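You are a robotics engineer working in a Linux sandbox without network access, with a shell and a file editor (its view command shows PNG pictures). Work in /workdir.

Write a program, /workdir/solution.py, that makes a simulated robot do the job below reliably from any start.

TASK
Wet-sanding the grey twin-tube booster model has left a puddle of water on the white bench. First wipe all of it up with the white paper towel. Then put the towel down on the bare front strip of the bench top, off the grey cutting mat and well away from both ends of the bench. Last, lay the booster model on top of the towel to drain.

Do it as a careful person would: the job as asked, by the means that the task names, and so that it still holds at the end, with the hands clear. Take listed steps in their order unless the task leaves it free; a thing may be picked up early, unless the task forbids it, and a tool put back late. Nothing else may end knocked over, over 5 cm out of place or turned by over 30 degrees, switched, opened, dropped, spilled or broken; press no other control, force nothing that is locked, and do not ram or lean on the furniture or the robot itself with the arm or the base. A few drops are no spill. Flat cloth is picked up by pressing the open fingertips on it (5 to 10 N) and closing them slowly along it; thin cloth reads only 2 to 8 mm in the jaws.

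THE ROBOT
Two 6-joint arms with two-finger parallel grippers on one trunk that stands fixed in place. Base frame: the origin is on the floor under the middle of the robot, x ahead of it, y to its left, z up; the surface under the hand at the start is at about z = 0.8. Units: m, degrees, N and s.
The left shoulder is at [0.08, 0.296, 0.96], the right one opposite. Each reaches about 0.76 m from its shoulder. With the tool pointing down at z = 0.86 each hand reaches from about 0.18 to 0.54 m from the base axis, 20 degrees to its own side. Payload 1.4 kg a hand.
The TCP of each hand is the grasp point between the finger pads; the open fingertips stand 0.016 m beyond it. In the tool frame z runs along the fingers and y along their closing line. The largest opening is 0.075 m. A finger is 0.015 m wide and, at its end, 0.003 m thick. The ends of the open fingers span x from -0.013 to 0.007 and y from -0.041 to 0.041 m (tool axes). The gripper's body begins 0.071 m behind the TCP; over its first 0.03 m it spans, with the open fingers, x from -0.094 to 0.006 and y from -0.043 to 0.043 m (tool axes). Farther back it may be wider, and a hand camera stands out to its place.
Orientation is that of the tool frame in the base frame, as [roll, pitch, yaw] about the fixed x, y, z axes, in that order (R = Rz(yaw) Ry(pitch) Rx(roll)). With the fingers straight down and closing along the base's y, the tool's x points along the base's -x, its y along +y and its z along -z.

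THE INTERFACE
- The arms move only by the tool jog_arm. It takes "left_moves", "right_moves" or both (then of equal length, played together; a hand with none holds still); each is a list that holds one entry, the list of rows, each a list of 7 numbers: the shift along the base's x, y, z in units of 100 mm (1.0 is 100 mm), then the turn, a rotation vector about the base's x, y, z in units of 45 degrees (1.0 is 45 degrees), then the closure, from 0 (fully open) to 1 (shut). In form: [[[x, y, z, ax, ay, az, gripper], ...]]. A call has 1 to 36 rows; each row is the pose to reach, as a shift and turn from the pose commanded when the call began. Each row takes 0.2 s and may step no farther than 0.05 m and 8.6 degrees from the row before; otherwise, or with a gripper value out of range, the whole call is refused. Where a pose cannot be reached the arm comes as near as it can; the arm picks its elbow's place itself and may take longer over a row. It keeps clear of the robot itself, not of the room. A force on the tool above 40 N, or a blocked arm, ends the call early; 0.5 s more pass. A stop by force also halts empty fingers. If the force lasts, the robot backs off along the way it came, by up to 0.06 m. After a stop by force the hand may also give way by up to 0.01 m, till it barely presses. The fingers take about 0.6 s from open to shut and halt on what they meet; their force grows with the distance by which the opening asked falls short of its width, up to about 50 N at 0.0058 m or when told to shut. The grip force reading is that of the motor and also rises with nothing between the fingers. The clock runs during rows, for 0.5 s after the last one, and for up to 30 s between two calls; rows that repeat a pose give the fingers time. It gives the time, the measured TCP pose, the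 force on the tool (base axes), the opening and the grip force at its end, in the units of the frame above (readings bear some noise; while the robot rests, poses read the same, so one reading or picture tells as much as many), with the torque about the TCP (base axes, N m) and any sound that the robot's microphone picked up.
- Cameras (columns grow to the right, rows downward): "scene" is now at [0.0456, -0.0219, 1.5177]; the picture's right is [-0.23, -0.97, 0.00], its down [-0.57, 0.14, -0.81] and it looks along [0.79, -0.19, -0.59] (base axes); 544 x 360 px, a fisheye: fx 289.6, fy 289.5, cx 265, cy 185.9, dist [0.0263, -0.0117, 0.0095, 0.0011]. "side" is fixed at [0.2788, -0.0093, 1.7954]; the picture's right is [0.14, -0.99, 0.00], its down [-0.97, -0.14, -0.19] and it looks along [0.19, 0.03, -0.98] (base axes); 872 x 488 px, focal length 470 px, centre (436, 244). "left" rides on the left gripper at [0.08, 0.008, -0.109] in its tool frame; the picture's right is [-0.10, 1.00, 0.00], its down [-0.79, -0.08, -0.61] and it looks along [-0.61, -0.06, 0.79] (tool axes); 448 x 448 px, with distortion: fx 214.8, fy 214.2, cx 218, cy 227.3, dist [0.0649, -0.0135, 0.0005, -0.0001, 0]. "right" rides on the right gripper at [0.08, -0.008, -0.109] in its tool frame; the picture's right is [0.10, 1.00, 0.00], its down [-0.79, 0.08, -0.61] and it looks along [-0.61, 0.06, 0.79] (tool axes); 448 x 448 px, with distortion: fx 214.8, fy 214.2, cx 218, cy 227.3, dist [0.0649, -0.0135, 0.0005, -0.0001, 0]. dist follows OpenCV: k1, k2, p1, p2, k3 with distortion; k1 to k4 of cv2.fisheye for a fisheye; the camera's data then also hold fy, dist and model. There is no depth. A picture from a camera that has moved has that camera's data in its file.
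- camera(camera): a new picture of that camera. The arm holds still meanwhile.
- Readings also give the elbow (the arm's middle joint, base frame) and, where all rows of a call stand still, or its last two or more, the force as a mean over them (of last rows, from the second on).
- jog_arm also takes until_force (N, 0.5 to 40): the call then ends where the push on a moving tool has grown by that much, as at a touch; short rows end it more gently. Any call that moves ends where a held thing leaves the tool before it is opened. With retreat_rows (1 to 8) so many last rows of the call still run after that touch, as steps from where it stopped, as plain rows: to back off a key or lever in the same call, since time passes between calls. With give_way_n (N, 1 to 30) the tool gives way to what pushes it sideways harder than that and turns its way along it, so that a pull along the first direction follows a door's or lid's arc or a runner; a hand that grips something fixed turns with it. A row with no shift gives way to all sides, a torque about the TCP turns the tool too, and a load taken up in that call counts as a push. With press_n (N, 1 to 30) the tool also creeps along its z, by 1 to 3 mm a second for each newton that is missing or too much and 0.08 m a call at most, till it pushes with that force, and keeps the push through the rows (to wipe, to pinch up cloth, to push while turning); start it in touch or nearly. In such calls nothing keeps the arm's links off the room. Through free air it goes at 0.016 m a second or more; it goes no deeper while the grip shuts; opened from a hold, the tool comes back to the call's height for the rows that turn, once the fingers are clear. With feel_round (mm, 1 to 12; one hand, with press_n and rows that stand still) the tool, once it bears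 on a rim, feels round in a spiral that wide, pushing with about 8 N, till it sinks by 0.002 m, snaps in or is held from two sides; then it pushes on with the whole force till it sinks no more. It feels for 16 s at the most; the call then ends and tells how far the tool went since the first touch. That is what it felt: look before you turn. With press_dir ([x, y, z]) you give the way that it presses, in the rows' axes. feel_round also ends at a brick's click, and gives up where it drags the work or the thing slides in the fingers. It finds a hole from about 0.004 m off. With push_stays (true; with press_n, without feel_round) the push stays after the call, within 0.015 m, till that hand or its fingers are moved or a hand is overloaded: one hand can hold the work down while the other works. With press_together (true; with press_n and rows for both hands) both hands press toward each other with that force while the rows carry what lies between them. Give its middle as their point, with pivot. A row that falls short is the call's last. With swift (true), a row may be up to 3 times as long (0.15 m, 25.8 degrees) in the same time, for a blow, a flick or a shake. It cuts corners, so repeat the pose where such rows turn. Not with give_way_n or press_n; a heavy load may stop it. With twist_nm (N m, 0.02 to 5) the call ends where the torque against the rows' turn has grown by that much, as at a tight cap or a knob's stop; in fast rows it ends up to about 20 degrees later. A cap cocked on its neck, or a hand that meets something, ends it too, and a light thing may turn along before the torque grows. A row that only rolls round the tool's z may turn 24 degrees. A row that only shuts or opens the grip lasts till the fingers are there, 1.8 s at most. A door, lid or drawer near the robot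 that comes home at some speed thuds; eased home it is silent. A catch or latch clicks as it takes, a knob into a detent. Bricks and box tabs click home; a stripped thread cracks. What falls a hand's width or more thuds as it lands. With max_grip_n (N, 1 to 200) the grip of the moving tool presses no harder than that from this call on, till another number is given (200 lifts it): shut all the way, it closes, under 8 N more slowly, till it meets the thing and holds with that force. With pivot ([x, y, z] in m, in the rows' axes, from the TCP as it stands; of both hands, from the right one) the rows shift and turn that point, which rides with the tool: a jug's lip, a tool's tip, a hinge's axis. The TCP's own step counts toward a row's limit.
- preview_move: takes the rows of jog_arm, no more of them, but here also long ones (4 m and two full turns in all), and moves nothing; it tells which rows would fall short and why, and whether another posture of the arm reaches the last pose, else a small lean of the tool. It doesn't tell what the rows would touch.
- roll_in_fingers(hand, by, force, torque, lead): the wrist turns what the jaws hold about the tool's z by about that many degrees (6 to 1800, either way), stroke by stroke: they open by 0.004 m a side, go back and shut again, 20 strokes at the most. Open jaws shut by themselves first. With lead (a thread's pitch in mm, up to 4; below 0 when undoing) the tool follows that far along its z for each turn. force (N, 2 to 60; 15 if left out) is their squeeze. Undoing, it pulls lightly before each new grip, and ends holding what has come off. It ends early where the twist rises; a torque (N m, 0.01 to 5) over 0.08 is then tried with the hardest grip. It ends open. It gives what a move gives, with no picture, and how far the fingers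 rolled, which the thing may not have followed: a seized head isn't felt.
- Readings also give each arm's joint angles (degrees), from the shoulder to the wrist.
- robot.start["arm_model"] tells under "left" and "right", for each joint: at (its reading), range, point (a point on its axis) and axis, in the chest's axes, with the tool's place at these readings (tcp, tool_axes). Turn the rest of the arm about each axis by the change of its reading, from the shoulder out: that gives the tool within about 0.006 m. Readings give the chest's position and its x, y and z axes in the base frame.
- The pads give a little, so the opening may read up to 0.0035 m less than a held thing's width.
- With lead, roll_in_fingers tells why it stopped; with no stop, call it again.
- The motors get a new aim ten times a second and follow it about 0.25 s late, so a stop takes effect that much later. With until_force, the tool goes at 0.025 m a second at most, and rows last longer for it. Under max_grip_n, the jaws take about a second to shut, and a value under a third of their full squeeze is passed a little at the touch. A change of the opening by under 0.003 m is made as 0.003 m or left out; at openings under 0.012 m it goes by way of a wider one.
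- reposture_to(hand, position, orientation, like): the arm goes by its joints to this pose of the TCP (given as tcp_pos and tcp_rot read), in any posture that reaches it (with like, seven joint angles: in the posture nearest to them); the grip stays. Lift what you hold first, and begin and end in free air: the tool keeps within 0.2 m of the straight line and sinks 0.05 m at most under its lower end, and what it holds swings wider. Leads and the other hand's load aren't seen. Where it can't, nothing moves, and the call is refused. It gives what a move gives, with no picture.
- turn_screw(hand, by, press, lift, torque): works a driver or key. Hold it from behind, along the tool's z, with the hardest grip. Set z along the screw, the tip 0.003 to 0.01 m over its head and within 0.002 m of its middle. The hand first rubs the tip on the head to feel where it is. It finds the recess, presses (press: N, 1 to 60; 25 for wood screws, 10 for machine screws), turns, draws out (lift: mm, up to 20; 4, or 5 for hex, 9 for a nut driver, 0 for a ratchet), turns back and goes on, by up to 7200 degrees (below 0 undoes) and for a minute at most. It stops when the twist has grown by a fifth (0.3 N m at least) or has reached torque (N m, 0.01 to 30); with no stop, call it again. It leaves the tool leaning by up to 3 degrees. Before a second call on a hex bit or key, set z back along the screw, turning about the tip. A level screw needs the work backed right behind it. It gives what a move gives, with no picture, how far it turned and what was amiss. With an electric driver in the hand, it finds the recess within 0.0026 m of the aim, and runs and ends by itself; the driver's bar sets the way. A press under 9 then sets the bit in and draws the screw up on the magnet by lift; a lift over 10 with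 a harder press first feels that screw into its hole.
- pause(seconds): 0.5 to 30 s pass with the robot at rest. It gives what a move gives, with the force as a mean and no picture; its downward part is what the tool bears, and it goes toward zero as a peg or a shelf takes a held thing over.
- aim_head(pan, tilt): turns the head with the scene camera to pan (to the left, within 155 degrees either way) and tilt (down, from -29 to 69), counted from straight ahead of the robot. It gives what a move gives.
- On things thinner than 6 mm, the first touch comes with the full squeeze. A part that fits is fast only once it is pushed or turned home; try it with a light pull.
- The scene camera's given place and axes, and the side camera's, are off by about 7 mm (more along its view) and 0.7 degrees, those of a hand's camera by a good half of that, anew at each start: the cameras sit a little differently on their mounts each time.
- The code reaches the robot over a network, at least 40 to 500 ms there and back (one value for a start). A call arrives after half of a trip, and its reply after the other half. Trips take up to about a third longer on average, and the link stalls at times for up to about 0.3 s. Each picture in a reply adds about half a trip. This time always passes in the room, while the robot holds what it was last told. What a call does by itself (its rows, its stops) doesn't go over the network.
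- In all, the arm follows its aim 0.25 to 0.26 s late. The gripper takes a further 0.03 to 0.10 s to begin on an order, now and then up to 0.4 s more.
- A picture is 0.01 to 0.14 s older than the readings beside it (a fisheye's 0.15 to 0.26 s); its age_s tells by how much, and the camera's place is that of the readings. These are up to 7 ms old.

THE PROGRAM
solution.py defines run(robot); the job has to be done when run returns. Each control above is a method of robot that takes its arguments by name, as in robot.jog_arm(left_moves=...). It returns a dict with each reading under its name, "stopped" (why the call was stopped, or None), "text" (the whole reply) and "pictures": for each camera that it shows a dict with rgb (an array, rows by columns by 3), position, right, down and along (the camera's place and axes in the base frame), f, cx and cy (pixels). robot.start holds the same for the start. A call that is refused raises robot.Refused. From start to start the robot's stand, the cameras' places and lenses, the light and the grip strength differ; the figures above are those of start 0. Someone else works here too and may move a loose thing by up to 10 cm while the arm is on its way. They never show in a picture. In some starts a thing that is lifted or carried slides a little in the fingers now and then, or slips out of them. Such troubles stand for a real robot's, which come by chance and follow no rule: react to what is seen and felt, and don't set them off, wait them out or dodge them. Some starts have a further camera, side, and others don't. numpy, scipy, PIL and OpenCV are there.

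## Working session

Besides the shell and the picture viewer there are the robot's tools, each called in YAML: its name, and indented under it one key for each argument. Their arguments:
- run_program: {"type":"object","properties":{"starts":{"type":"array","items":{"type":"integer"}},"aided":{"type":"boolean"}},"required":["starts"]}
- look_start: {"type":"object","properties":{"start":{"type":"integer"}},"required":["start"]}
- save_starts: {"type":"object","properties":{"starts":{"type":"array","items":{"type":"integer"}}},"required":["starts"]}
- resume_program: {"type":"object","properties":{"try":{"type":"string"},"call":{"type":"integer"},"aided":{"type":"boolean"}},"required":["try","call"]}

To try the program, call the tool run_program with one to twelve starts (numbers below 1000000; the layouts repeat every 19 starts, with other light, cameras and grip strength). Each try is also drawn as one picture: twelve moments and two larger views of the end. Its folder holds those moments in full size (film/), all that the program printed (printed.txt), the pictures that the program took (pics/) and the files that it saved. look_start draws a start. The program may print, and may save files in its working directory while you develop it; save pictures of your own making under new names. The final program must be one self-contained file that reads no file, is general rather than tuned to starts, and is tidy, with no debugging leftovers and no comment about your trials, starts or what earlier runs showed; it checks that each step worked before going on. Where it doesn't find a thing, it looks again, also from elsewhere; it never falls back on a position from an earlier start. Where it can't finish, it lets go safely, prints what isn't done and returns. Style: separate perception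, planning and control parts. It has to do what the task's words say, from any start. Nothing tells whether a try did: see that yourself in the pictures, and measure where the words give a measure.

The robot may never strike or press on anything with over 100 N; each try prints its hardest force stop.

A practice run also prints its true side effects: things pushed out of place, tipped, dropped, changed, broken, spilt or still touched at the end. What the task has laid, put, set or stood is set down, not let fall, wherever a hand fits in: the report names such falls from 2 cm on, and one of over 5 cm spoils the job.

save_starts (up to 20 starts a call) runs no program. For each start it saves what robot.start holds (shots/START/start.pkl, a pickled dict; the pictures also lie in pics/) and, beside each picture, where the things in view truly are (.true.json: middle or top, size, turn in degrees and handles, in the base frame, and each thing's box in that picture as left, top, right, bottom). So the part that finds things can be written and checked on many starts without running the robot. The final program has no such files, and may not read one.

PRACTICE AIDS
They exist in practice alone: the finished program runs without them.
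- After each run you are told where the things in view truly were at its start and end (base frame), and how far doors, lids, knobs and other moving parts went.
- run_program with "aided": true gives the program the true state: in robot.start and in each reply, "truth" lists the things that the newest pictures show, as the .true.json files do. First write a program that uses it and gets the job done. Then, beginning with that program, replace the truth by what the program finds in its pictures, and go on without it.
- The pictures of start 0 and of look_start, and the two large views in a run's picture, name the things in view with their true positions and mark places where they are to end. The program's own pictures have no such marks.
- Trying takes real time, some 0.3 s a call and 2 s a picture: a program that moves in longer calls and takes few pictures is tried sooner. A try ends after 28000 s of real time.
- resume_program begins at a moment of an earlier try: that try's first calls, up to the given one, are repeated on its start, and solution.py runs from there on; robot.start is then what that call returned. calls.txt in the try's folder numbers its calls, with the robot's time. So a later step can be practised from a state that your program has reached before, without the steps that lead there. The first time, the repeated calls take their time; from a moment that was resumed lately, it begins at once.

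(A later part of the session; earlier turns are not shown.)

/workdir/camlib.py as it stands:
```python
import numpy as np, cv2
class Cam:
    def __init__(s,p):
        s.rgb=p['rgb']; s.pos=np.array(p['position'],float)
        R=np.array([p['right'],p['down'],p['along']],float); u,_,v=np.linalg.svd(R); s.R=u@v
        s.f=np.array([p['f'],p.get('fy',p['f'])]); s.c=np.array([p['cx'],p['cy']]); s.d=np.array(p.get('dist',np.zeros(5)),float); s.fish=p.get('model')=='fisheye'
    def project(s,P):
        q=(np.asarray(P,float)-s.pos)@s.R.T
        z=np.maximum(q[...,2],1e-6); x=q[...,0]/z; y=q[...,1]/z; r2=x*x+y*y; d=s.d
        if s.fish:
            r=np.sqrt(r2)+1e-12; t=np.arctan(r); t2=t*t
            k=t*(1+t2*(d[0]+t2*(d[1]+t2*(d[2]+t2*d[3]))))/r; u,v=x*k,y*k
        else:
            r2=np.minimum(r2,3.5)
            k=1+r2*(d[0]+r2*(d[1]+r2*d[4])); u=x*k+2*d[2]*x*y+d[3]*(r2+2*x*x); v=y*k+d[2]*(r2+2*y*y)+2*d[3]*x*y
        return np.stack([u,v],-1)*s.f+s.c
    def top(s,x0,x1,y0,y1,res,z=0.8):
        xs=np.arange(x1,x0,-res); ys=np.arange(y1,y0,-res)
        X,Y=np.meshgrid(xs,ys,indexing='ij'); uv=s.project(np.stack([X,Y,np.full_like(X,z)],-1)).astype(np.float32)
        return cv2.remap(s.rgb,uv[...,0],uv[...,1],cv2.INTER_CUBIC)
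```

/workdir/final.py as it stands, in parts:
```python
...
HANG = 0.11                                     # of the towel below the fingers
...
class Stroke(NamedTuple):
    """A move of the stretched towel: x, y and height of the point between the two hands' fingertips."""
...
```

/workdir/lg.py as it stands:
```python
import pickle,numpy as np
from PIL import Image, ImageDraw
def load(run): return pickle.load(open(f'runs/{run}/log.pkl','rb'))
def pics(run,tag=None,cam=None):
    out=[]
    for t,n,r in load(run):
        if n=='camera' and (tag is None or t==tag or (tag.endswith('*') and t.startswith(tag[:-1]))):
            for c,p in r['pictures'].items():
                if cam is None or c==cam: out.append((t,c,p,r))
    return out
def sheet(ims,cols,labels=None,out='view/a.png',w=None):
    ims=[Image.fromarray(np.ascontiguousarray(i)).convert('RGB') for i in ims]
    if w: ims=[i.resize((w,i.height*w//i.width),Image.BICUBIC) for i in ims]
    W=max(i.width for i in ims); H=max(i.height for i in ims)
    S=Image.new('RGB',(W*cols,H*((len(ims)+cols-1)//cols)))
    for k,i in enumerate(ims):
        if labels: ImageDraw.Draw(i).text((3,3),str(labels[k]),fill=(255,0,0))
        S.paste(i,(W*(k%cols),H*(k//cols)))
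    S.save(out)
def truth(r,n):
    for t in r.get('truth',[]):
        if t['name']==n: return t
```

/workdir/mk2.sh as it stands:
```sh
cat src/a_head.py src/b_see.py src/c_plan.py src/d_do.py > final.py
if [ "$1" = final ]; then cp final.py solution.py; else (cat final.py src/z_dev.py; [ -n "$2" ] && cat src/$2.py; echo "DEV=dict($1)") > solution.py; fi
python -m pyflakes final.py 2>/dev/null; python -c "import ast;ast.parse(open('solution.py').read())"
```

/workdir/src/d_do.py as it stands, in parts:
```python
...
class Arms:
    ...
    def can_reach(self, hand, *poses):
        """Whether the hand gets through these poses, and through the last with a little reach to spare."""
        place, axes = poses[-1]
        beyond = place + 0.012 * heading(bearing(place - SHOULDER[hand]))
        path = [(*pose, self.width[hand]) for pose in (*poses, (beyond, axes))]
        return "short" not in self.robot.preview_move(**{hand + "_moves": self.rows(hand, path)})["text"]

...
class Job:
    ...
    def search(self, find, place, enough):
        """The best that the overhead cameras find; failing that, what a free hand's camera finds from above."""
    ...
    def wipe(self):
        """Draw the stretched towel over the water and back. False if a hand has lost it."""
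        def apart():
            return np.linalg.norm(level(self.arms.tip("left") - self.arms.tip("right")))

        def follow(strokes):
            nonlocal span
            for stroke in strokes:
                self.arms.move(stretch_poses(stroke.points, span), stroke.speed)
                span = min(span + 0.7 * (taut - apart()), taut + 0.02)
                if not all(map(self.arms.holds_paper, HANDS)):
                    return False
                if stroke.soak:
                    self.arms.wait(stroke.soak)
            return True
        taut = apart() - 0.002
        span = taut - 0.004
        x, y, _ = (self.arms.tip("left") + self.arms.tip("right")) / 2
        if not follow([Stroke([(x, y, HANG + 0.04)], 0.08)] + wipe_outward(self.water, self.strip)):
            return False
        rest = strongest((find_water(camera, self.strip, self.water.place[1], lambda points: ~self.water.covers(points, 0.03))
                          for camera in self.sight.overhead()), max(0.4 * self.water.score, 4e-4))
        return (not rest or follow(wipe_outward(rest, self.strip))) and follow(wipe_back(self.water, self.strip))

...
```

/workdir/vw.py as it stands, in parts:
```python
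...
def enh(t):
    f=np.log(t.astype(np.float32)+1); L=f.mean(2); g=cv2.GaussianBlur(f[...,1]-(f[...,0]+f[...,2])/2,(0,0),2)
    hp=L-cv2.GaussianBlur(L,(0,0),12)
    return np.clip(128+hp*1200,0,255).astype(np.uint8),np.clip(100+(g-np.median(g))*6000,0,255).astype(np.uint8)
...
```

run_program:
  starts: [34]

```text
start 34: the program ran to its end; ended at 161 s after 76 calls; force stops 0; side effects: none; picture: runs/036_start34/film.png
truly, at the start (base frame, m): paper towel middle [0.61, -0.16, 0.802], its own corners [[0.475, -0.246, 0.803], [0.754, -0.229, 0.803], [0.745, -0.074, 0.802], [0.466, -0.091, 0.803]], 100% lying open; bench front top [0.345, -0.05, 0.8], turned -90.0 degrees; twin booster model middle [0.603, 0.046, 0.818], turned -126.0 degrees; display base middle [0.58, -0.325, 0.81], turned -90.0 degrees; curled sandpaper middle [0.66, 0.023, 0.804], its own corners [[0.66, 0.052, 0.802], [0.634, 0.012, 0.802], [0.661, -0.006, 0.802], [0.687, 0.035, 0.802]], 100% lying open; cutting mat middle [0.672, 0.001, 0.801], turned -90.0 degrees; wide brush middle [0.593, -0.417, 0.804], turned 1.0 degrees
truly, at the end (base frame, m): paper towel middle [0.306, 0.021, 0.802], its own corners [[0.363, -0.114, 0.8], [0.344, 0.139, 0.826], [0.25, 0.137, 0.805], [0.266, -0.106, 0.801]], 57% lying open; bench front top [0.345, -0.05, 0.8], turned -90.0 degrees; twin booster model middle [0.317, 0.012, 0.817], turned -89.0 degrees; stirring stick middle [0.515, 0.47, 0.801], turned -87.0 degrees; unpainted model wing middle [0.55, 0.375, 0.802], turned -95.0 degrees; paint shaker plug middle [0.35, 0.803, 0.88], turned 0.0 degrees; paint shaker cord middle [0.466, 0.704, 0.807]; coarse sanding stick middle [0.575, 0.52, 0.804], turned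 -93.0 degrees; booth fan switch middle [0.604, -0.536, 0.831], turned to -13.0 degrees (shut -13.0, open 13.0); wide brush middle [0.593, -0.417, 0.804], turned 1.0 degrees; round brush middle [0.601, -0.444, 0.804], turned 4.0 degrees; display base middle [0.58, -0.325, 0.81], turned -90.0 degrees; fine brush middle [0.61, -0.477, 0.804], turned 7.0 degrees; booth light switch middle [0.604, -0.564, 0.831], turned to -13.0 degrees (shut -13.0, open 13.0); vice jaw middle [0.282, -0.84, 0.85], slid to 0.0 (shut 0.0, open 0.08); black clamp handle middle [0.625, 0.305, 0.807], turned to -0.0 degrees (shut 0.0, open 40.0)
truly, parts that move: booth fan switch turns from -13 (shut) to 13 (open) degrees: -13 at the start, -13 to -13 on the way, -13 at the end; booth light switch turns from -13 (shut) to 13 (open) degrees: -13 at the start, -13 to -13 on the way, -13 at the end; vice jaw slides from 0 (shut) to 80 (open) mm: 0 at the start, 0 to 0 on the way, 0 at the end; shaker switch turns from -13 (shut) to 13 (open) degrees: -13 at the start, -13 to -13 on the way, -13 at the end; black clamp handle turns from 0 (shut) to 40 (open) degrees: -0 at the start, -0 to -0 on the way, -0 at the end; vice screw bar turns from 0 (shut) to 200 (open) degrees: 0 at the start, 0 to 0 on the way, 0 at the end
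Done.
{} cuts 1 real 624
```

```bash
cd /workdir && grep -n "turn(hinge" src/d_do.py solution.py; ls runs | tail -5; ls runs/036_start34; cat runs/036_start34/notes.txt
```

```text
src/d_do.py:103:            self.play({hand: [(place, turn(hinge, roll) @ axes, self.width[hand])] * 2}, **press)
solution.py:53:    return turn(hinge, lean) @ turn(UP, yaw) @ np.diag([-1.0, 1.0, -1.0])
solution.py:576:            self.play({hand: [(place, turn(hinge, roll) @ axes, self.width[hand])] * 2}, **press)
031_start22
032_start22
032_start26
032_start30
036_start34
calls.txt
film
film.png
log.pkl
notes.txt
pics
printed.txt
solution.py
6 5.8 get_ready find_strip scene [ 0.196  0.502 -0.9    0.837  1.337]
6 5.8 get_ready find_strip side [ 0.166  0.508 -0.453  0.465  1.167]
6 5.8 get_ready ->  None
6 5.8 get_ready mounts {'left': array([-1., -3., -1.]), 'right': array([-1., -2., -1.])}
8 5.8 take_first_corner find_flat_towel scene (0.607,-0.144) a3 s0.683 [0.28  0.155]
8 5.8 take_first_corner find_flat_towel side (0.612,-0.158) a4 s0.892 [0.28  0.155]
11 12.9 pinch find_corner hand (0.466,-0.084) a0 s0.983 []
13 15.2 pinch find_corner hand (0.466,-0.087) a2 s0.903 []
13 15.2 pinch find_corner scene (0.464,-0.075) a0 s0.613 []
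13 15.2 pinch find_corner side (0.467,-0.091) a4 s0.989 []
16 22.2 level_fingers -> right None
18 27.0 pinch_up -> right True
18 27.0 pinch -> right (0.466,-0.087) a2 s0.903 []
19 35.0 take_first_corner ->  None
21 35.0 find_puddle find_strip scene [ 0.199  0.505 -0.93   0.825  1.503]
21 35.0 find_puddle find_strip side [ 0.166  0.478 -0.408  0.471  0.921]
23 35.0 find_puddle find_water scene (0.368,0.082) a0 s0.00266 [0.056 0.072]
23 35.0 find_puddle find_water side (0.370,0.083) a0 s0.00287 [0.06  0.074]
23 35.0 find_puddle ->  None
25 35.0 take_second_corner find_corner scene (0.310,-0.075) a-84 s0.843 []
25 35.0 take_second_corner find_corner side (0.315,-0.072) a-85 s0.991 []
28 43.5 pinch find_corner hand (0.312,-0.070) a-84 s0.951 []
30 45.7 pinch find_corner hand (0.316,-0.069) a-86 s0.925 []
30 45.7 pinch find_corner scene (0.308,-0.063) a-84 s0.842 []
30 45.7 pinch find_corner side (0.315,-0.076) a-85 s0.991 []
35 55.3 level_fingers -> left None
37 61.6 pinch_up -> left True
37 61.6 pinch -> left (0.316,-0.069) a-86 s0.925 []
37 61.6 take_second_corner -> right None
38 64.3 wipe CUT None ['left hand out of reach, approached as far as the arm can: row 9 (row 9: joint 4 at its end (1 is at the shoulder); short by 0.008 m and 1.0 degrees)']
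46 93.7 wipe find_water scene (0.397,0.108) a0 s0.000207 [0.018 0.022]
46 93.7 wipe find_water side (0.394,0.111) a0 s0.000384 [0.02  0.024]
50 109.7 wipe ->  True
55 117.3 put_towel_down find_laid_towel scene (0.319,0.027) a90 s0.0214 [0.268 0.083]
55 117.3 put_towel_down find_laid_towel side (0.316,0.025) a90 s0.0223 [0.269 0.085]
55 117.3 put_towel_down find_water scene None
55 117.3 put_towel_down find_water side None
55 117.3 put_towel_down ->  True
55 117.3 put_towel_down shifts {'scene': array([ 7., -5.,  0.]), 'side': array([0., 7., 0.])} towel (0.316,0.025) a90 s0.0223 [0.269 0.085]
60 125.3 move_booster find_booster scene (0.619,0.057) a55 s0.888 []
60 125.3 move_booster find_booster side (0.605,0.058) a54 s0.98 []
63 132.7 grasp find_booster hand (0.600,0.048) a56 s0.991 []
65 135.1 grasp find_booster hand (0.596,0.044) a53 s0.915 []
67 141.4 grasp ->  ...
71 151.1 set_down ->  None
74 159.0 release ->  None
76 159.0 move_booster find_booster scene (0.324,0.021) a-89 s0.917 []
76 159.0 move_booster find_booster side (0.322,0.019) a-89 s0.939 []
76 159.0 move_booster ->  None
```

View /workdir/runs/036_start34/film.png

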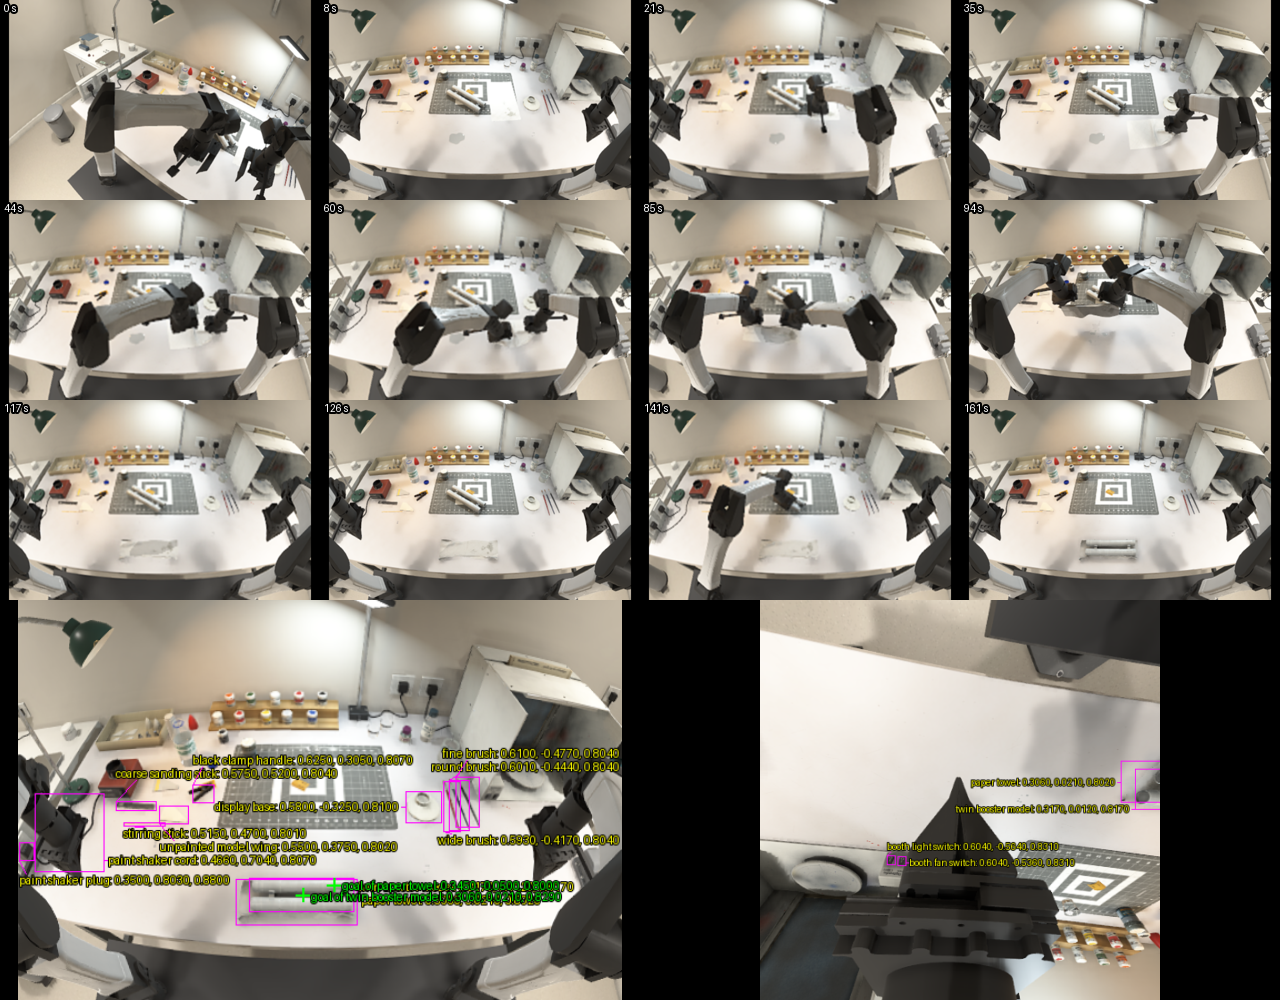

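```bash
cd /workdir && cat vw.py | head -40; python - <<'E'
from lg import *
L=load('036_start34')
for t,n,r in L[1:]:
    if n=='preview_move': print(t, repr(r['text'][:500]), list(r.keys()))
E
cat runs/036_start34/calls.txt | cut -c1-150 | head -90
```

```text
from lg import *
from camlib import Cam
import sys,cv2
def enh(t):
    f=np.log(t.astype(np.float32)+1); L=f.mean(2); g=cv2.GaussianBlur(f[...,1]-(f[...,0]+f[...,2])/2,(0,0),2)
    hp=L-cv2.GaussianBlur(L,(0,0),12)
    return np.clip(128+hp*1200,0,255).astype(np.uint8),np.clip(100+(g-np.median(g))*6000,0,255).astype(np.uint8)
if __name__=='__main__':
    ims=[];lab=[]
    for run in sys.argv[1:]:
        y0={'22':0.05,'30':0}.get(run[-2:],0)
        for tag,c in(('between','left'),('between','scene'),('inspect','left'),('laid boo','scene')):
            t=Cam(pics(run,tag,c)[0][2]).top(0.2,0.52,y0-0.12,y0+0.32,0.001); a,b=enh(t); ims+=[a,b]; lab+=[run+tag+c,'g']
    sheet(ims,4,lab,w=420)
pinch 'every row is in reach' ['stopped', 'text', 'every row is in reach', 'pictures']
pinch 'every row is in reach' ['stopped', 'text', 'every row is in reach', 'pictures']
grasp 'every row is in reach' ['stopped', 'text', 'every row is in reach', 'pictures']
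set_down 'every row is in reach' ['stopped', 'text', 'every row is in reach', 'pictures']
1 2.6 s jog_arm
2 3.0 s camera
3 3.7 s camera
4 5.8 s aim_head
5 6.2 s camera
6 6.8 s camera
7 7.6 s camera
8 8.3 s camera
9 9.7 s preview_move
10 12.9 s jog_arm
11 13.3 s camera
12 15.2 s jog_arm
13 15.6 s camera
14 17.4 s jog_arm
15 20.8 s jog_arm
16 22.2 s jog_arm
17 25.3 s jog_arm
18 27.0 s jog_arm
19 35.0 s jog_arm
20 35.4 s camera
21 36.0 s camera
22 36.7 s camera
23 37.3 s camera
24 38.0 s camera
25 38.7 s camera
26 39.5 s preview_move
27 43.5 s jog_arm
28 43.9 s camera
29 45.7 s jog_arm
30 46.1 s camera
31 47.9 s jog_arm
32 51.3 s jog_arm
33 52.6 s jog_arm
34 53.9 s jog_arm
35 55.3 s jog_arm
36 59.9 s jog_arm
37 61.6 s jog_arm
38 64.3 s jog_arm
39 68.2 s jog_arm
40 73.1 s jog_arm
41 78.3 s jog_arm
42 85.2 s pause
43 88.7 s jog_arm
44 93.7 s jog_arm
45 94.1 s camera
46 94.7 s camera
47 97.7 s jog_arm
48 102.7 s jog_arm
49 106.2 s jog_arm
50 109.7 s jog_arm
51 112.1 s jog_arm
52 113.7 s jog_arm
53 117.3 s jog_arm
54 117.8 s camera
55 118.5 s camera
56 121.9 s jog_arm
57 122.3 s camera
58 125.3 s jog_arm
59 125.7 s camera
60 126.4 s camera
61 127.9 s preview_move
62 132.7 s jog_arm
63 133.1 s camera
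64 135.1 s jog_arm
65 135.6 s camera
66 138.1 s jog_arm
67 141.4 s jog_arm
68 143.3 s jog_arm
69 143.8 s preview_move
70 147.8 s jog_arm
71 151.1 s jog_arm
72 153.1 s jog_arm
73 155.2 s jog_arm
74 159.0 s jog_arm
75 159.5 s camera
76 160.2 s camera
```

```bash
cd /workdir && sed -i 's/return "short" not in self.robot.preview_move(\*\*{hand + "_moves": self.rows(hand, path)})\["text"\]/return "every row is in reach" in self.robot.preview_move(**{hand + "_moves": self.rows(hand, path)})["text"]/' src/d_do.py && grep -n "every row" src/d_do.py
cat > insp.py <<'E'
"""insp.py run... : for each run, the left hand's close-up after the towel is down (raw, enhanced), and the last overhead picture"""
from lg import *
from camlib import Cam
from vw import enh
import sys,cv2,re
ims=[];lab=[]
for run in sys.argv[1:]:
    notes=open(f'runs/{run}/notes.txt').read()
    m=re.search(r'find_puddle find_water \w+ \(([-\d.]+),([-\d.]+)\)',notes); y=float(m.group(2)) if m else 0.13
    box=(0.2,0.52,y-0.24,y+0.18,0.001)
    P=pics(run,'inspect','left'); S=pics(run,None,'side') or pics(run,None,'scene')
    if P:
        t=Cam(P[-1][2]).top(*box); a,b=enh(t); ims+=[t,a]
    else: ims+=[np.zeros((320,420,3),np.uint8)]*2
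    ims+=[Cam(S[-1][2]).top(*box)]; lab+=[run,'','end']
sheet(ims,3 if len(sys.argv)<4 else 6,lab,w=420 if len(sys.argv)<4 else 300)
E
python insp.py 036_start34
```

```text
40:        return "every row is in reach" in self.robot.preview_move(**{hand + "_moves": self.rows(hand, path)})["text"]
```

View /workdir/view/a.png

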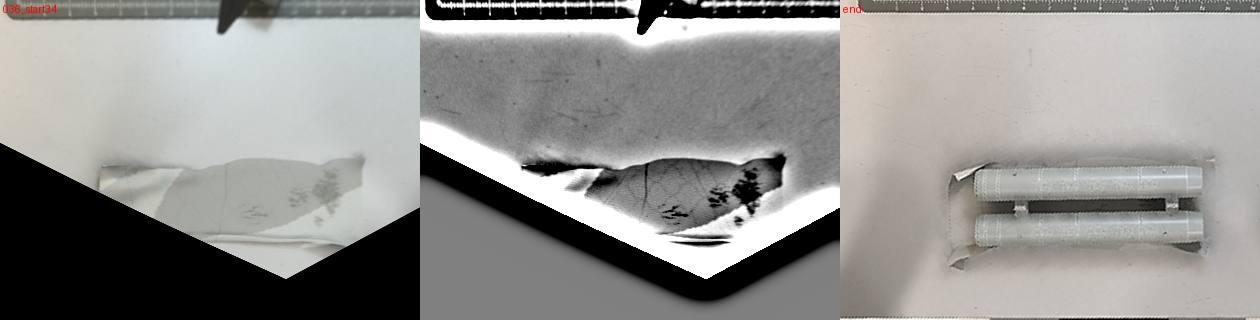

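```bash
cd /workdir && python - <<'E'
import re
s=open('src/d_do.py').read()
s=s.replace("""        if not follow([Stroke([(x, y, HANG + 0.04)], 0.08)] + wipe_outward""","""        y += np.clip(self.water.place[1] - y, -0.06, 0.06)
        if not follow([Stroke([(x, y, HANG + 0.04)], 0.08)] + wipe_outward""")
open('src/d_do.py','w').write(s)
E
sh mk2.sh "inspect=1"
```

```text
(no output)
```

run_program:
  starts: [35,36,37,38,39,40]

```text
start 35: the program ran to its end; ended at 185 s after 87 calls; force stops 0; side effects: none; picture: runs/037_start35/film.png
truly, at the start (base frame, m): paper towel middle [0.61, -0.11, 0.802], its own corners [[0.475, -0.196, 0.803], [0.754, -0.179, 0.803], [0.745, -0.024, 0.802], [0.466, -0.041, 0.803]], 100% lying open; bench front top [0.345, 0.0, 0.8], turned -90.0 degrees; twin booster model middle [0.603, 0.096, 0.818], turned -126.0 degrees; unpainted model wing middle [0.55, 0.425, 0.802], turned -95.0 degrees; black clamp handle middle [0.625, 0.355, 0.807], turned to -0.0 degrees (shut 0.0, open 40.0); spring clamp middle [0.637, 0.367, 0.807], turned -52.0 degrees; flat sandpaper middle [0.656, 0.351, 0.8], its own corners [[0.629, 0.366, 0.8], [0.651, 0.321, 0.8], [0.682, 0.336, 0.8], [0.66, 0.381, 0.8]], 100% lying open; stirring stick middle [0.515, 0.52, 0.801], turned -87.0 degrees; curled sandpaper middle [0.66, 0.073, 0.804], its own corners [[0.66, 0.102, 0.802], [0.634, 0.062, 0.802], [0.661, 0.044, 0.802], [0.687, 0.085, 0.802]], 100% lying open; cutting mat middle [0.672, 0.051, 0.801], turned -90.0 degrees; display base middle [0.58, -0.275, 0.81], turned -90.0 degrees
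truly, at the end (base frame, m): paper towel middle [0.307, 0.076, 0.801], its own corners [[0.355, -0.065, 0.8], [0.373, 0.201, 0.811], [0.255, 0.197, 0.8], [0.242, -0.036, 0.803]], 62% lying open; bench front top [0.345, 0.0, 0.8], turned -90.0 degrees; twin booster model middle [0.328, 0.079, 0.817], turned -92.0 degrees; stirring stick middle [0.515, 0.52, 0.801], turned -87.0 degrees; unpainted model wing middle [0.55, 0.425, 0.802], turned -95.0 degrees; coarse sanding stick middle [0.575, 0.57, 0.804], turned -93.0 degrees; round brush middle [0.601, -0.394, 0.804], turned 4.0 degrees; fine brush middle [0.61, -0.427, 0.804], turned 7.0 degrees; wide brush middle [0.593, -0.367, 0.804], turned 1.0 degrees; shaker switch middle [0.598, 0.616, 0.832], turned to -13.0 degrees (shut -13.0, open 13.0); display base middle [0.58, -0.275, 0.81], turned -90.0 degrees; paint shaker cord middle [0.466, 0.754, 0.807]; black clamp handle middle [0.625, 0.355, 0.807], turned to -0.0 degrees (shut 0.0, open 40.0); paint shaker plug middle [0.35, 0.853, 0.88], turned 0.0 degrees; spring clamp middle [0.637, 0.367, 0.807], turned -52.0 degrees
truly, parts that move: black clamp handle turns from 0 (shut) to 40 (open) degrees: -0 at the start, -0 to -0 on the way, -0 at the end; vice jaw slides from 0 (shut) to 80 (open) mm: 0 at the start, 0 to 0 on the way, 0 at the end; vice screw bar turns from 0 (shut) to 200 (open) degrees: 0 at the start, 0 to 0 on the way, 0 at the end; booth fan switch turns from -13 (shut) to 13 (open) degrees: -13 at the start, -13 to -13 on the way, -13 at the end; booth light switch turns from -13 (shut) to 13 (open) degrees: -13 at the start, -13 to -13 on the way, -13 at the end; shaker switch turns from -13 (shut) to 13 (open) degrees: -13 at the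 start, -13 to -13 on the way, -13 at the end
Done.
{'grasp': 2, 'release': 2} cuts 0 real 599

start 36: the program ran to its end; ended at 168 s after 86 calls; force stops 0; side effects: none; picture: runs/037_start36/film.png
truly, at the start (base frame, m): paper towel middle [0.61, -0.11, 0.802], its own corners [[0.475, -0.196, 0.803], [0.754, -0.179, 0.803], [0.745, -0.024, 0.802], [0.466, -0.041, 0.803]], 100% lying open; bench front top [0.345, 0.0, 0.8], turned -90.0 degrees; twin booster model middle [0.603, 0.096, 0.818], turned -126.0 degrees; curled sandpaper middle [0.66, 0.073, 0.804], its own corners [[0.66, 0.102, 0.802], [0.634, 0.062, 0.802], [0.661, 0.044, 0.802], [0.687, 0.085, 0.802]], 100% lying open; cutting mat middle [0.672, 0.051, 0.801], turned -90.0 degrees; unpainted model wing middle [0.55, 0.425, 0.802], turned -95.0 degrees; black clamp handle middle [0.625, 0.355, 0.807], turned to -0.0 degrees (shut 0.0, open 40.0); display base middle [0.58, -0.275, 0.81], turned -90.0 degrees
truly, at the end (base frame, m): paper towel middle [0.3, 0.055, 0.801], its own corners [[0.346, -0.064, 0.8], [0.361, 0.177, 0.8], [0.257, 0.162, 0.8], [0.248, -0.054, 0.821]], 48% lying open; bench front top [0.345, 0.0, 0.8], turned -90.0 degrees; twin booster model middle [0.312, 0.041, 0.817], turned -94.0 degrees; stirring stick middle [0.515, 0.52, 0.801], turned -87.0 degrees; unpainted model wing middle [0.55, 0.425, 0.802], turned -95.0 degrees; vice jaw middle [0.282, -0.79, 0.85], slid to 0.0 (shut 0.0, open 0.08); booth fan switch middle [0.604, -0.486, 0.831], turned to -13.0 degrees (shut -13.0, open 13.0); coarse sanding stick middle [0.575, 0.57, 0.804], turned -93.0 degrees; round brush middle [0.601, -0.394, 0.804], turned 4.0 degrees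; fine brush middle [0.61, -0.427, 0.804], turned 7.0 degrees; wide brush middle [0.593, -0.367, 0.804], turned 1.0 degrees; paint shaker cord middle [0.466, 0.754, 0.807]; paint shaker plug middle [0.35, 0.853, 0.88], turned 0.0 degrees; display base middle [0.58, -0.275, 0.81], turned -90.0 degrees; black clamp handle middle [0.625, 0.355, 0.807], turned to -0.0 degrees (shut 0.0, open 40.0); spring clamp middle [0.637, 0.367, 0.807], turned -52.0 degrees
truly, parts that move: black clamp handle turns from 0 (shut) to 40 (open) degrees: -0 at the start, -0 to -0 on the way, -0 at the end; vice jaw slides from 0 (shut) to 80 (open) mm: 0 at the start, 0 to 0 on the way, 0 at the end; vice screw bar turns from 0 (shut) to 200 (open) degrees: 0 at the start, 0 to 0 on the way, 0 at the end; booth fan switch turns from -13 (shut) to 13 (open) degrees: -13 at the start, -13 to -13 on the way, -13 at the end; booth light switch turns from -13 (shut) to 13 (open) degrees: -13 at the start, -13 to -13 on the way, -13 at the end; shaker switch turns from -13 (shut) to 13 (open) degrees: -13 at the start, -13 to -13 on the way, -13 at the end
Done.
{} cuts 0 real 739

start 37: the program ran to its end; ended at 132 s after 79 calls; force stops 0; side effects: none; picture: runs/037_start37/film.png
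truly, at the start (base frame, m): paper towel middle [0.61, -0.11, 0.802], its own corners [[0.475, -0.196, 0.803], [0.754, -0.179, 0.803], [0.745, -0.024, 0.802], [0.466, -0.041, 0.803]], 100% lying open; bench front top [0.345, 0.0, 0.8], turned -90.0 degrees; twin booster model middle [0.603, 0.096, 0.818], turned -126.0 degrees; curled sandpaper middle [0.66, 0.073, 0.804], its own corners [[0.66, 0.102, 0.802], [0.634, 0.062, 0.802], [0.661, 0.044, 0.802], [0.687, 0.085, 0.802]], 100% lying open; unpainted model wing middle [0.55, 0.425, 0.802], turned -95.0 degrees; black clamp handle middle [0.625, 0.355, 0.807], turned to -0.0 degrees (shut 0.0, open 40.0); display base middle [0.58, -0.275, 0.81], turned -90.0 degrees; cutting mat middle [0.672, 0.051, 0.801], turned -90.0 degrees; spring clamp middle [0.637, 0.367, 0.807], turned -52.0 degrees
truly, at the end (base frame, m): paper towel middle [0.308, 0.074, 0.801], its own corners [[0.348, -0.058, 0.8], [0.375, 0.197, 0.806], [0.267, 0.201, 0.803], [0.261, -0.054, 0.804]], 57% lying open; bench front top [0.345, 0.0, 0.8], turned -90.0 degrees; twin booster model middle [0.319, 0.072, 0.817], turned -91.0 degrees; stirring stick middle [0.515, 0.52, 0.801], turned -87.0 degrees; unpainted model wing middle [0.55, 0.425, 0.802], turned -95.0 degrees; vice jaw middle [0.282, -0.79, 0.85], slid to 0.0 (shut 0.0, open 0.08); booth fan switch middle [0.604, -0.486, 0.831], turned to -13.0 degrees (shut -13.0, open 13.0); coarse sanding stick middle [0.575, 0.57, 0.804], turned -93.0 degrees; round brush middle [0.601, -0.394, 0.804], turned 4.0 degrees; fine brush middle [0.61, -0.427, 0.804], turned 7.0 degrees; wide brush middle [0.593, -0.367, 0.804], turned 1.0 degrees; paint shaker cord middle [0.466, 0.754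, 0.807]; paint shaker plug middle [0.35, 0.853, 0.88], turned 0.0 degrees; display base middle [0.58, -0.275, 0.81], turned -90.0 degrees; shaker switch middle [0.598, 0.616, 0.832], turned to -13.0 degrees (shut -13.0, open 13.0); black clamp handle middle [0.625, 0.355, 0.807], turned to -0.0 degrees (shut 0.0, open 40.0)
truly, parts that move: black clamp handle turns from 0 (shut) to 40 (open) degrees: -0 at the start, -0 to -0 on the way, -0 at the end; vice jaw slides from 0 (shut) to 80 (open) mm: 0 at the start, 0 to 0 on the way, 0 at the end; vice screw bar turns from 0 (shut) to 200 (open) degrees: 0 at the start, 0 to 0 on the way, 0 at the end; booth fan switch turns from -13 (shut) to 13 (open) degrees: -13 at the start, -13 to -13 on the way, -13 at the end; shaker switch turns from -13 (shut) to 13 (open) degrees: -13 at the start, -13 to -13 on the way, -13 at the end; booth light switch turns from -13 (shut) to 13 (open) degrees: -13 at the start, -13 to -13 on the way, -13 at the end
Done.
{} cuts 0 real 513

start 38: the program ran to its end; ended at 174 s after 79 calls; force stops 0; side effects: none; picture: runs/037_start38/film.png
truly, at the start (base frame, m): paper towel middle [0.61, -0.06, 0.802], its own corners [[0.475, -0.146, 0.803], [0.754, -0.129, 0.803], [0.745, 0.026, 0.802], [0.466, 0.009, 0.803]], 100% lying open; bench front top [0.345, 0.05, 0.8], turned -90.0 degrees; twin booster model middle [0.603, 0.147, 0.818], turned -126.0 degrees; display base middle [0.58, -0.225, 0.81], turned -90.0 degrees; curled sandpaper middle [0.66, 0.123, 0.804], its own corners [[0.66, 0.152, 0.802], [0.634, 0.112, 0.802], [0.661, 0.095, 0.802], [0.687, 0.135, 0.802]], 100% lying open; cutting mat middle [0.672, 0.101, 0.801], turned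 -90.0 degrees; wide brush middle [0.593, -0.316, 0.804], turned 1.0 degrees
truly, at the end (base frame, m): paper towel middle [0.313, 0.135, 0.801], its own corners [[0.342, 0.005, 0.8], [0.363, 0.259, 0.814], [0.267, 0.256, 0.8], [0.268, 0.005, 0.808]], 47% lying open; bench front top [0.345, 0.05, 0.8], turned -90.0 degrees; twin booster model middle [0.321, 0.143, 0.817], turned -91.0 degrees; vice jaw middle [0.282, -0.74, 0.85], slid to 0.0 (shut 0.0, open 0.08); stirring stick middle [0.515, 0.57, 0.801], turned -87.0 degrees; unpainted model wing middle [0.55, 0.475, 0.802], turned -95.0 degrees; booth fan switch middle [0.604, -0.436, 0.831], turned to -13.0 degrees (shut -13.0, open 13.0); booth light switch middle [0.604, -0.464, 0.831], turned to -13.0 degrees (shut -13.0, open 13.0); fine brush middle [0.61, -0.377, 0.804], turned 7.0 degrees; round brush middle [0.601, -0.344, 0.804], turned 4.0 degrees; wide brush middle [0.593, -0.316, 0.804], turned 1.0 degrees; coarse sanding stick middle [0.575, 0.62, 0.804], turned -93.0 degrees; black clamp handle middle [0.625, 0.405, 0.807], turned to -0.0 degrees (shut 0.0, open 40.0); spring clamp middle [0.637, 0.417, 0.807], turned -52.0 degrees; display base middle [0.58, -0.225, 0.81], turned -90.0 degrees
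truly, parts that move: vice jaw slides from 0 (shut) to 80 (open) mm: 0 at the start, 0 to 0 on the way, 0 at the end; vice screw bar turns from 0 (shut) to 200 (open) degrees: 0 at the start, 0 to 0 on the way, 0 at the end; booth fan switch turns from -13 (shut) to 13 (open) degrees: -13 at the start, -13 to -13 on the way, -13 at the end; booth light switch turns from -13 (shut) to 13 (open) degrees: -13 at the start, -13 to -13 on the way, -13 at the end; black clamp handle turns from 0 (shut) to 40 (open) degrees: -0 at the start, -0 to -0 on the way, -0 at the end; shaker switch turns from -13 (shut) to 13 (open) degrees: -13 at the start, -13 to -13 on the way, -13 at the end
Done.
{} cuts 0 real 723

start 39: the program ran to its end; ended at 127 s after 74 calls; force stops 0; side effects: none; picture: runs/037_start39/film.png
truly, at the start (base frame, m): paper towel middle [0.61, -0.16, 0.802], its own corners [[0.475, -0.246, 0.803], [0.754, -0.229, 0.803], [0.745, -0.074, 0.802], [0.466, -0.091, 0.803]], 100% lying open; bench front top [0.345, -0.05, 0.8], turned -90.0 degrees; twin booster model middle [0.603, 0.046, 0.818], turned -126.0 degrees; display base middle [0.58, -0.325, 0.81], turned -90.0 degrees; unpainted model wing middle [0.55, 0.375, 0.802], turned -95.0 degrees; black clamp handle middle [0.625, 0.305, 0.807], turned to -0.0 degrees (shut 0.0, open 40.0); spring clamp middle [0.637, 0.317, 0.807], turned -52.0 degrees; curled sandpaper middle [0.66, 0.023, 0.804], its own corners [[0.66, 0.052, 0.802], [0.634, 0.012, 0.802], [0.661, -0.006, 0.802], [0.687, 0.035, 0.802]], 100% lying open; stirring stick middle [0.515, 0.47, 0.801], turned -87.0 degrees; cutting mat middle [0.672, 0.001, 0.801], turned -90.0 degrees; flat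 sandpaper middle [0.656, 0.301, 0.8], its own corners [[0.629, 0.316, 0.8], [0.651, 0.271, 0.8], [0.682, 0.286, 0.8], [0.66, 0.331, 0.8]], 100% lying open
truly, at the end (base frame, m): paper towel middle [0.301, 0.022, 0.802], its own corners [[0.339, -0.121, 0.8], [0.365, 0.15, 0.805], [0.254, 0.142, 0.802], [0.249, -0.095, 0.8]], 59% lying open; bench front top [0.345, -0.05, 0.8], turned -90.0 degrees; twin booster model middle [0.311, 0.021, 0.817], turned -92.0 degrees; stirring stick middle [0.515, 0.47, 0.801], turned -87.0 degrees; unpainted model wing middle [0.55, 0.375, 0.802], turned -95.0 degrees; paint shaker plug middle [0.35, 0.803, 0.88], turned 0.0 degrees; paint shaker cord middle [0.466, 0.704, 0.807]; coarse sanding stick middle [0.575, 0.52, 0.804], turned -93.0 degrees; shaker switch middle [0.598, 0.566, 0.832], turned to -13.0 degrees (shut -13.0, open 13.0); booth fan switch middle [0.604, -0.536, 0.831], turned to -13.0 degrees (shut -13.0, open 13.0); wide brush middle [0.593, -0.417, 0.804], turned 1.0 degrees; round brush middle [0.601, -0.444, 0.804], turned 4.0 degrees; display base middle [0.58, -0.325, 0.81], turned -90.0 degrees; fine brush middle [0.61, -0.477, 0.804], turned 7.0 degrees; booth light switch middle [0.604, -0.564, 0.831], turned to -13.0 degrees (shut -13.0, open 13.0); vice jaw middle [0.282, -0.84, 0.85], slid to 0.0 (shut 0.0, open 0.08)
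truly, parts that move: black clamp handle turns from 0 (shut) to 40 (open) degrees: -0 at the start, -0 to -0 on the way, -0 at the end; shaker switch turns from -13 (shut) to 13 (open) degrees: -13 at the start, -13 to -13 on the way, -13 at the end; booth fan switch turns from -13 (shut) to 13 (open) degrees: -13 at the start, -13 to -13 on the way, -13 at the end; booth light switch turns from -13 (shut) to 13 (open) degrees: -13 at the start, -13 to -13 on the way, -13 at the end; vice jaw slides from 0 (shut) to 80 (open) mm: 0 at the start, 0 to 0 on the way, 0 at the end; vice screw bar turns from 0 (shut) to 200 (open) degrees: 0 at the start, 0 to 0 on the way, 0 at the end
Done.
{} cuts 0 real 480

start 40: the program ran to its end; ended at 197 s after 99 calls; force stops 0; side effects: none; picture: runs/037_start40/film.png
truly, at the start (base frame, m): paper towel middle [0.61, -0.11, 0.802], its own corners [[0.475, -0.196, 0.803], [0.754, -0.179, 0.803], [0.745, -0.024, 0.802], [0.466, -0.041, 0.803]], 100% lying open; bench front top [0.345, 0.0, 0.8], turned -90.0 degrees; twin booster model middle [0.603, 0.096, 0.818], turned -126.0 degrees; display base middle [0.58, -0.275, 0.81], turned -90.0 degrees
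truly, at the end (base frame, m): paper towel middle [0.317, 0.078, 0.802], its own corners [[0.381, -0.036, 0.8], [0.364, 0.208, 0.815], [0.269, 0.208, 0.802], [0.273, -0.044, 0.806]], 52% lying open; bench front top [0.345, 0.0, 0.8], turned -90.0 degrees; twin booster model middle [0.33, 0.091, 0.817], turned -89.0 degrees; stirring stick middle [0.515, 0.52, 0.801], turned -87.0 degrees; unpainted model wing middle [0.55, 0.425, 0.802], turned -95.0 degrees; vice jaw middle [0.282, -0.79, 0.85], slid to 0.0 (shut 0.0, open 0.08); vice screw bar middle [0.195, -0.79, 0.846], turned to 0.0 degrees (shut 0.0, open 200.0); booth fan switch middle [0.604, -0.486, 0.831], turned to -13.0 degrees (shut -13.0, open 13.0); coarse sanding stick middle [0.575, 0.57, 0.804], turned -93.0 degrees; fine brush middle [0.61, -0.427, 0.804], turned 7.0 degrees; round brush middle [0.601, -0.394, 0.804], turned 4.0 degrees; wide brush middle [0.593, -0.367, 0.804], turned 1.0 degrees; paint shaker cord middle [0.466, 0.754, 0.807]; display base middle [0.58, -0.275, 0.81], turned -90.0 degrees; black clamp handle middle [0.625, 0.355, 0.807], turned to -0.0 degrees (shut 0.0, open 40.0); spring clamp middle [0.637, 0.367, 0.807], turned -52.0 degrees
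truly, parts that move: vice jaw slides from 0 (shut) to 80 (open) mm: 0 at the start, 0 to 0 on the way, 0 at the end; vice screw bar turns from 0 (shut) to 200 (open) degrees: 0 at the start, 0 to 0 on the way, 0 at the end; booth fan switch turns from -13 (shut) to 13 (open) degrees: -13 at the start, -13 to -13 on the way, -13 at the end; booth light switch turns from -13 (shut) to 13 (open) degrees: -13 at the start, -13 to -13 on the way, -13 at the end; black clamp handle turns from 0 (shut) to 40 (open) degrees: -0 at the start, -0 to -0 on the way, -0 at the end; shaker switch turns from -13 (shut) to 13 (open) degrees: -13 at the start, -13 to -13 on the way, -13 at the end
Done.
{'grasp': 2, 'set_down': 2, 'release': 2} cuts 2 real 847
```

```bash
cd /workdir && python insp.py 037_start35 037_start36 037_start37 037_start38 037_start39 037_start40; for s in 35 40; do echo == $s; grep -v "find_strip\|get_ready ->\|level_fingers" runs/037_start$s/notes.txt | sed -n '/wipe/,$p' | cut -c1-220; done
```

```text
== 35
43 89.7 wipe find_water scene (0.400,0.104) a0 s0.000568 [0.03 0.06]
43 89.7 wipe find_water side (0.401,0.086) a0 s0.00031 [0.024 0.02 ]
47 105.8 wipe ->  True
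52 113.2 put_towel_down find_laid_towel scene (0.315,0.063) a88 s0.0214 [0.26  0.092]
52 113.2 put_towel_down find_laid_towel side (0.316,0.060) a87 s0.0246 [0.261 0.096]
52 113.2 put_towel_down find_water scene (0.216,0.246) a0 s0.000142 [0.018 0.024]
52 113.2 put_towel_down find_water side (0.252,0.219) a0 s7.33e-05 [0.014 0.014]
52 113.2 put_towel_down ->  True
52 113.2 put_towel_down shifts {'scene': array([  3., -13.,   0.]), 'side': array([ -2., -12.,   0.])} towel (0.316,0.060) a87 s0.0246 [0.261 0.096]
57 120.8 move_booster find_booster scene (0.616,0.086) a57 s0.877 []
57 120.8 move_booster find_booster side (0.606,0.078) a53 s0.925 []
60 128.1 grasp find_booster hand (0.617,0.072) a52 s0.99 []
62 130.8 grasp find_booster hand (0.605,0.068) a51 s0.986 []
64 138.6 grasp ->  None
67 147.8 release ->  None
69 147.8 move_booster find_booster scene (0.657,0.056) a54 s0.938 []
69 147.8 move_booster find_booster side (0.651,0.050) a55 s0.975 []
74 156.1 grasp find_booster hand (0.658,0.038) a49 s0.986 []
76 158.8 grasp find_booster hand (0.671,0.068) a48 s0.986 []
78 165.4 grasp ->  ...
82 175.7 set_down ->  None
85 183.4 release ->  None
87 183.4 move_booster find_booster scene (0.333,0.060) a-92 s0.951 []
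87 183.4 move_booster find_booster side (0.328,0.061) a88 s0.96 []
87 183.4 move_booster ->  None
== 40
48 85.9 wipe find_water scene (0.351,0.170) a0 s0.00192 [0.068 0.076]
48 85.9 wipe find_water side (0.352,0.167) a0 s0.00226 [0.07  0.082]
58 128.2 wipe ->  True
59 130.1 put_towel_down CUT None ["right hand out of reach, approached as far as the arm can: row 1 (row 1: the arm can't take that pose from this posture; short by 0.0 m and 4.0 degrees)"]
63 134.7 put_towel_down find_laid_towel scene (0.318,0.091) a91 s0.0173 [0.25  0.075]
63 134.7 put_towel_down find_laid_towel side (0.320,0.092) a92 s0.0193 [0.256 0.079]
63 134.7 put_towel_down find_water scene (0.233,0.210) a0 s0.000102 [0.02  0.018]
63 134.7 put_towel_down find_water side (0.236,0.210) a0 s0.000183 [0.026 0.026]
63 134.7 put_towel_down ->  True
63 134.7 put_towel_down shifts {'scene': array([-16.,  -3.,   0.]), 'side': array([-5.,  9.,  0.])} towel (0.320,0.092) a92 s0.0193 [0.256 0.079]
68 140.8 move_booster find_booster scene (0.605,0.100) a57 s0.878 []
68 140.8 move_booster find_booster side (0.598,0.101) a55 s0.961 []
71 146.9 grasp find_booster hand (0.605,0.089) a56 s0.99 []
73 149.0 grasp find_booster hand (0.598,0.085) a54 s0.934 []
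75 154.9 grasp ->  ...
78 157.8 set_down CUT stopped in row 1 (left hand): the held thing left the tool; the commanded pose is now the measured one []
78 157.8 set_down ->  None
81 166.0 release ->  None
83 166.0 move_booster find_booster scene (0.589,0.108) a51 s0.887 []
83 166.0 move_booster find_booster side (0.581,0.110) a48 s0.977 []
86 172.3 grasp find_booster hand (0.586,0.094) a50 s0.987 []
88 174.5 grasp find_booster hand (0.579,0.090) a49 s0.947 []
90 180.3 grasp ->  ...
94 189.0 set_down ->  None
97 195.8 release ->  None
99 195.8 move_booster find_booster scene (0.325,0.086) a-89 s0.93 []
99 195.8 move_booster find_booster side (0.326,0.092) a-89 s0.936 []
99 195.8 move_booster ->  None
```

View /workdir/view/a.png

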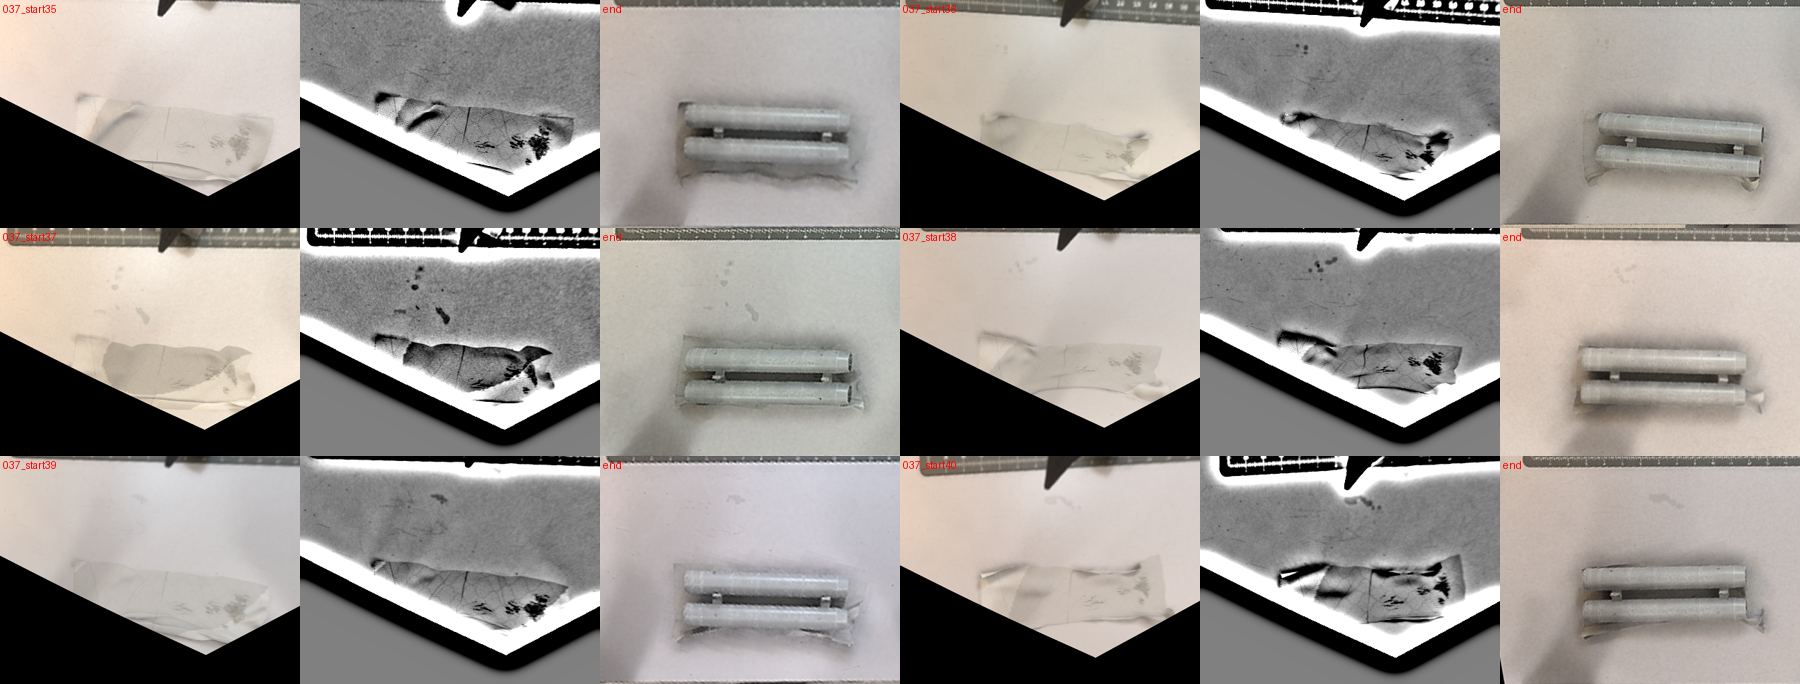

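```bash
cd /workdir && cat > mid.py <<'E'
from lg import *
from camlib import Cam
from vw import enh
import sys,cv2,re
ims=[];lab=[]
for run in sys.argv[1:]:
    notes=open(f'runs/{run}/notes.txt').read()
    m=re.search(r'find_puddle find_water \w+ \(([-\d.]+),([-\d.]+)\)',notes); y=float(m.group(2)) if m else 0.13
    box=(0.22,0.52,y-0.2,y+0.2,0.001)
    for tag,c in (('wipe','scene'),('wipe','side'),('put_towel_down','side')):
        P=pics(run,tag,c); t=Cam(P[0][2]).top(*box)
        g=np.log(t.astype(np.float32)+1).mean(2); ims+=[np.clip((g-np.percentile(g,70))*500+190,0,255).astype(np.uint8)]; lab+=[run[-2:]+tag+c]
sheet(ims,6,lab,w=300)
E
python mid.py 037_start35 037_start36 037_start37 037_start38 037_start39 037_start40; grep -h "wipe find_water" runs/037_start*/notes.txt
```

```text
43 89.7 wipe find_water scene (0.400,0.104) a0 s0.000568 [0.03 0.06]
43 89.7 wipe find_water side (0.401,0.086) a0 s0.00031 [0.024 0.02 ]
50 85.4 wipe find_water scene (0.354,0.156) a0 s0.00174 [0.06  0.066]
50 85.4 wipe find_water side (0.349,0.086) a0 s0.00269 [0.07  0.058]
46 74.4 wipe find_water scene (0.347,0.169) a0 s0.000937 [0.04 0.06]
46 74.4 wipe find_water side (0.332,0.092) a0 s0.000295 [0.026 0.026]
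43 81.5 wipe find_water scene (0.339,0.164) a0 s0.00171 [0.052 0.07 ]
43 81.5 wipe find_water side (0.324,0.189) a0 s0.000302 [0.022 0.036]
44 72.4 wipe find_water scene (0.401,0.093) a0 s0.000151 [0.022 0.018]
44 72.4 wipe find_water side (0.346,0.102) a0 s0.000275 [0.024 0.024]
48 85.9 wipe find_water scene (0.351,0.170) a0 s0.00192 [0.068 0.076]
48 85.9 wipe find_water side (0.352,0.167) a0 s0.00226 [0.07  0.082]
```

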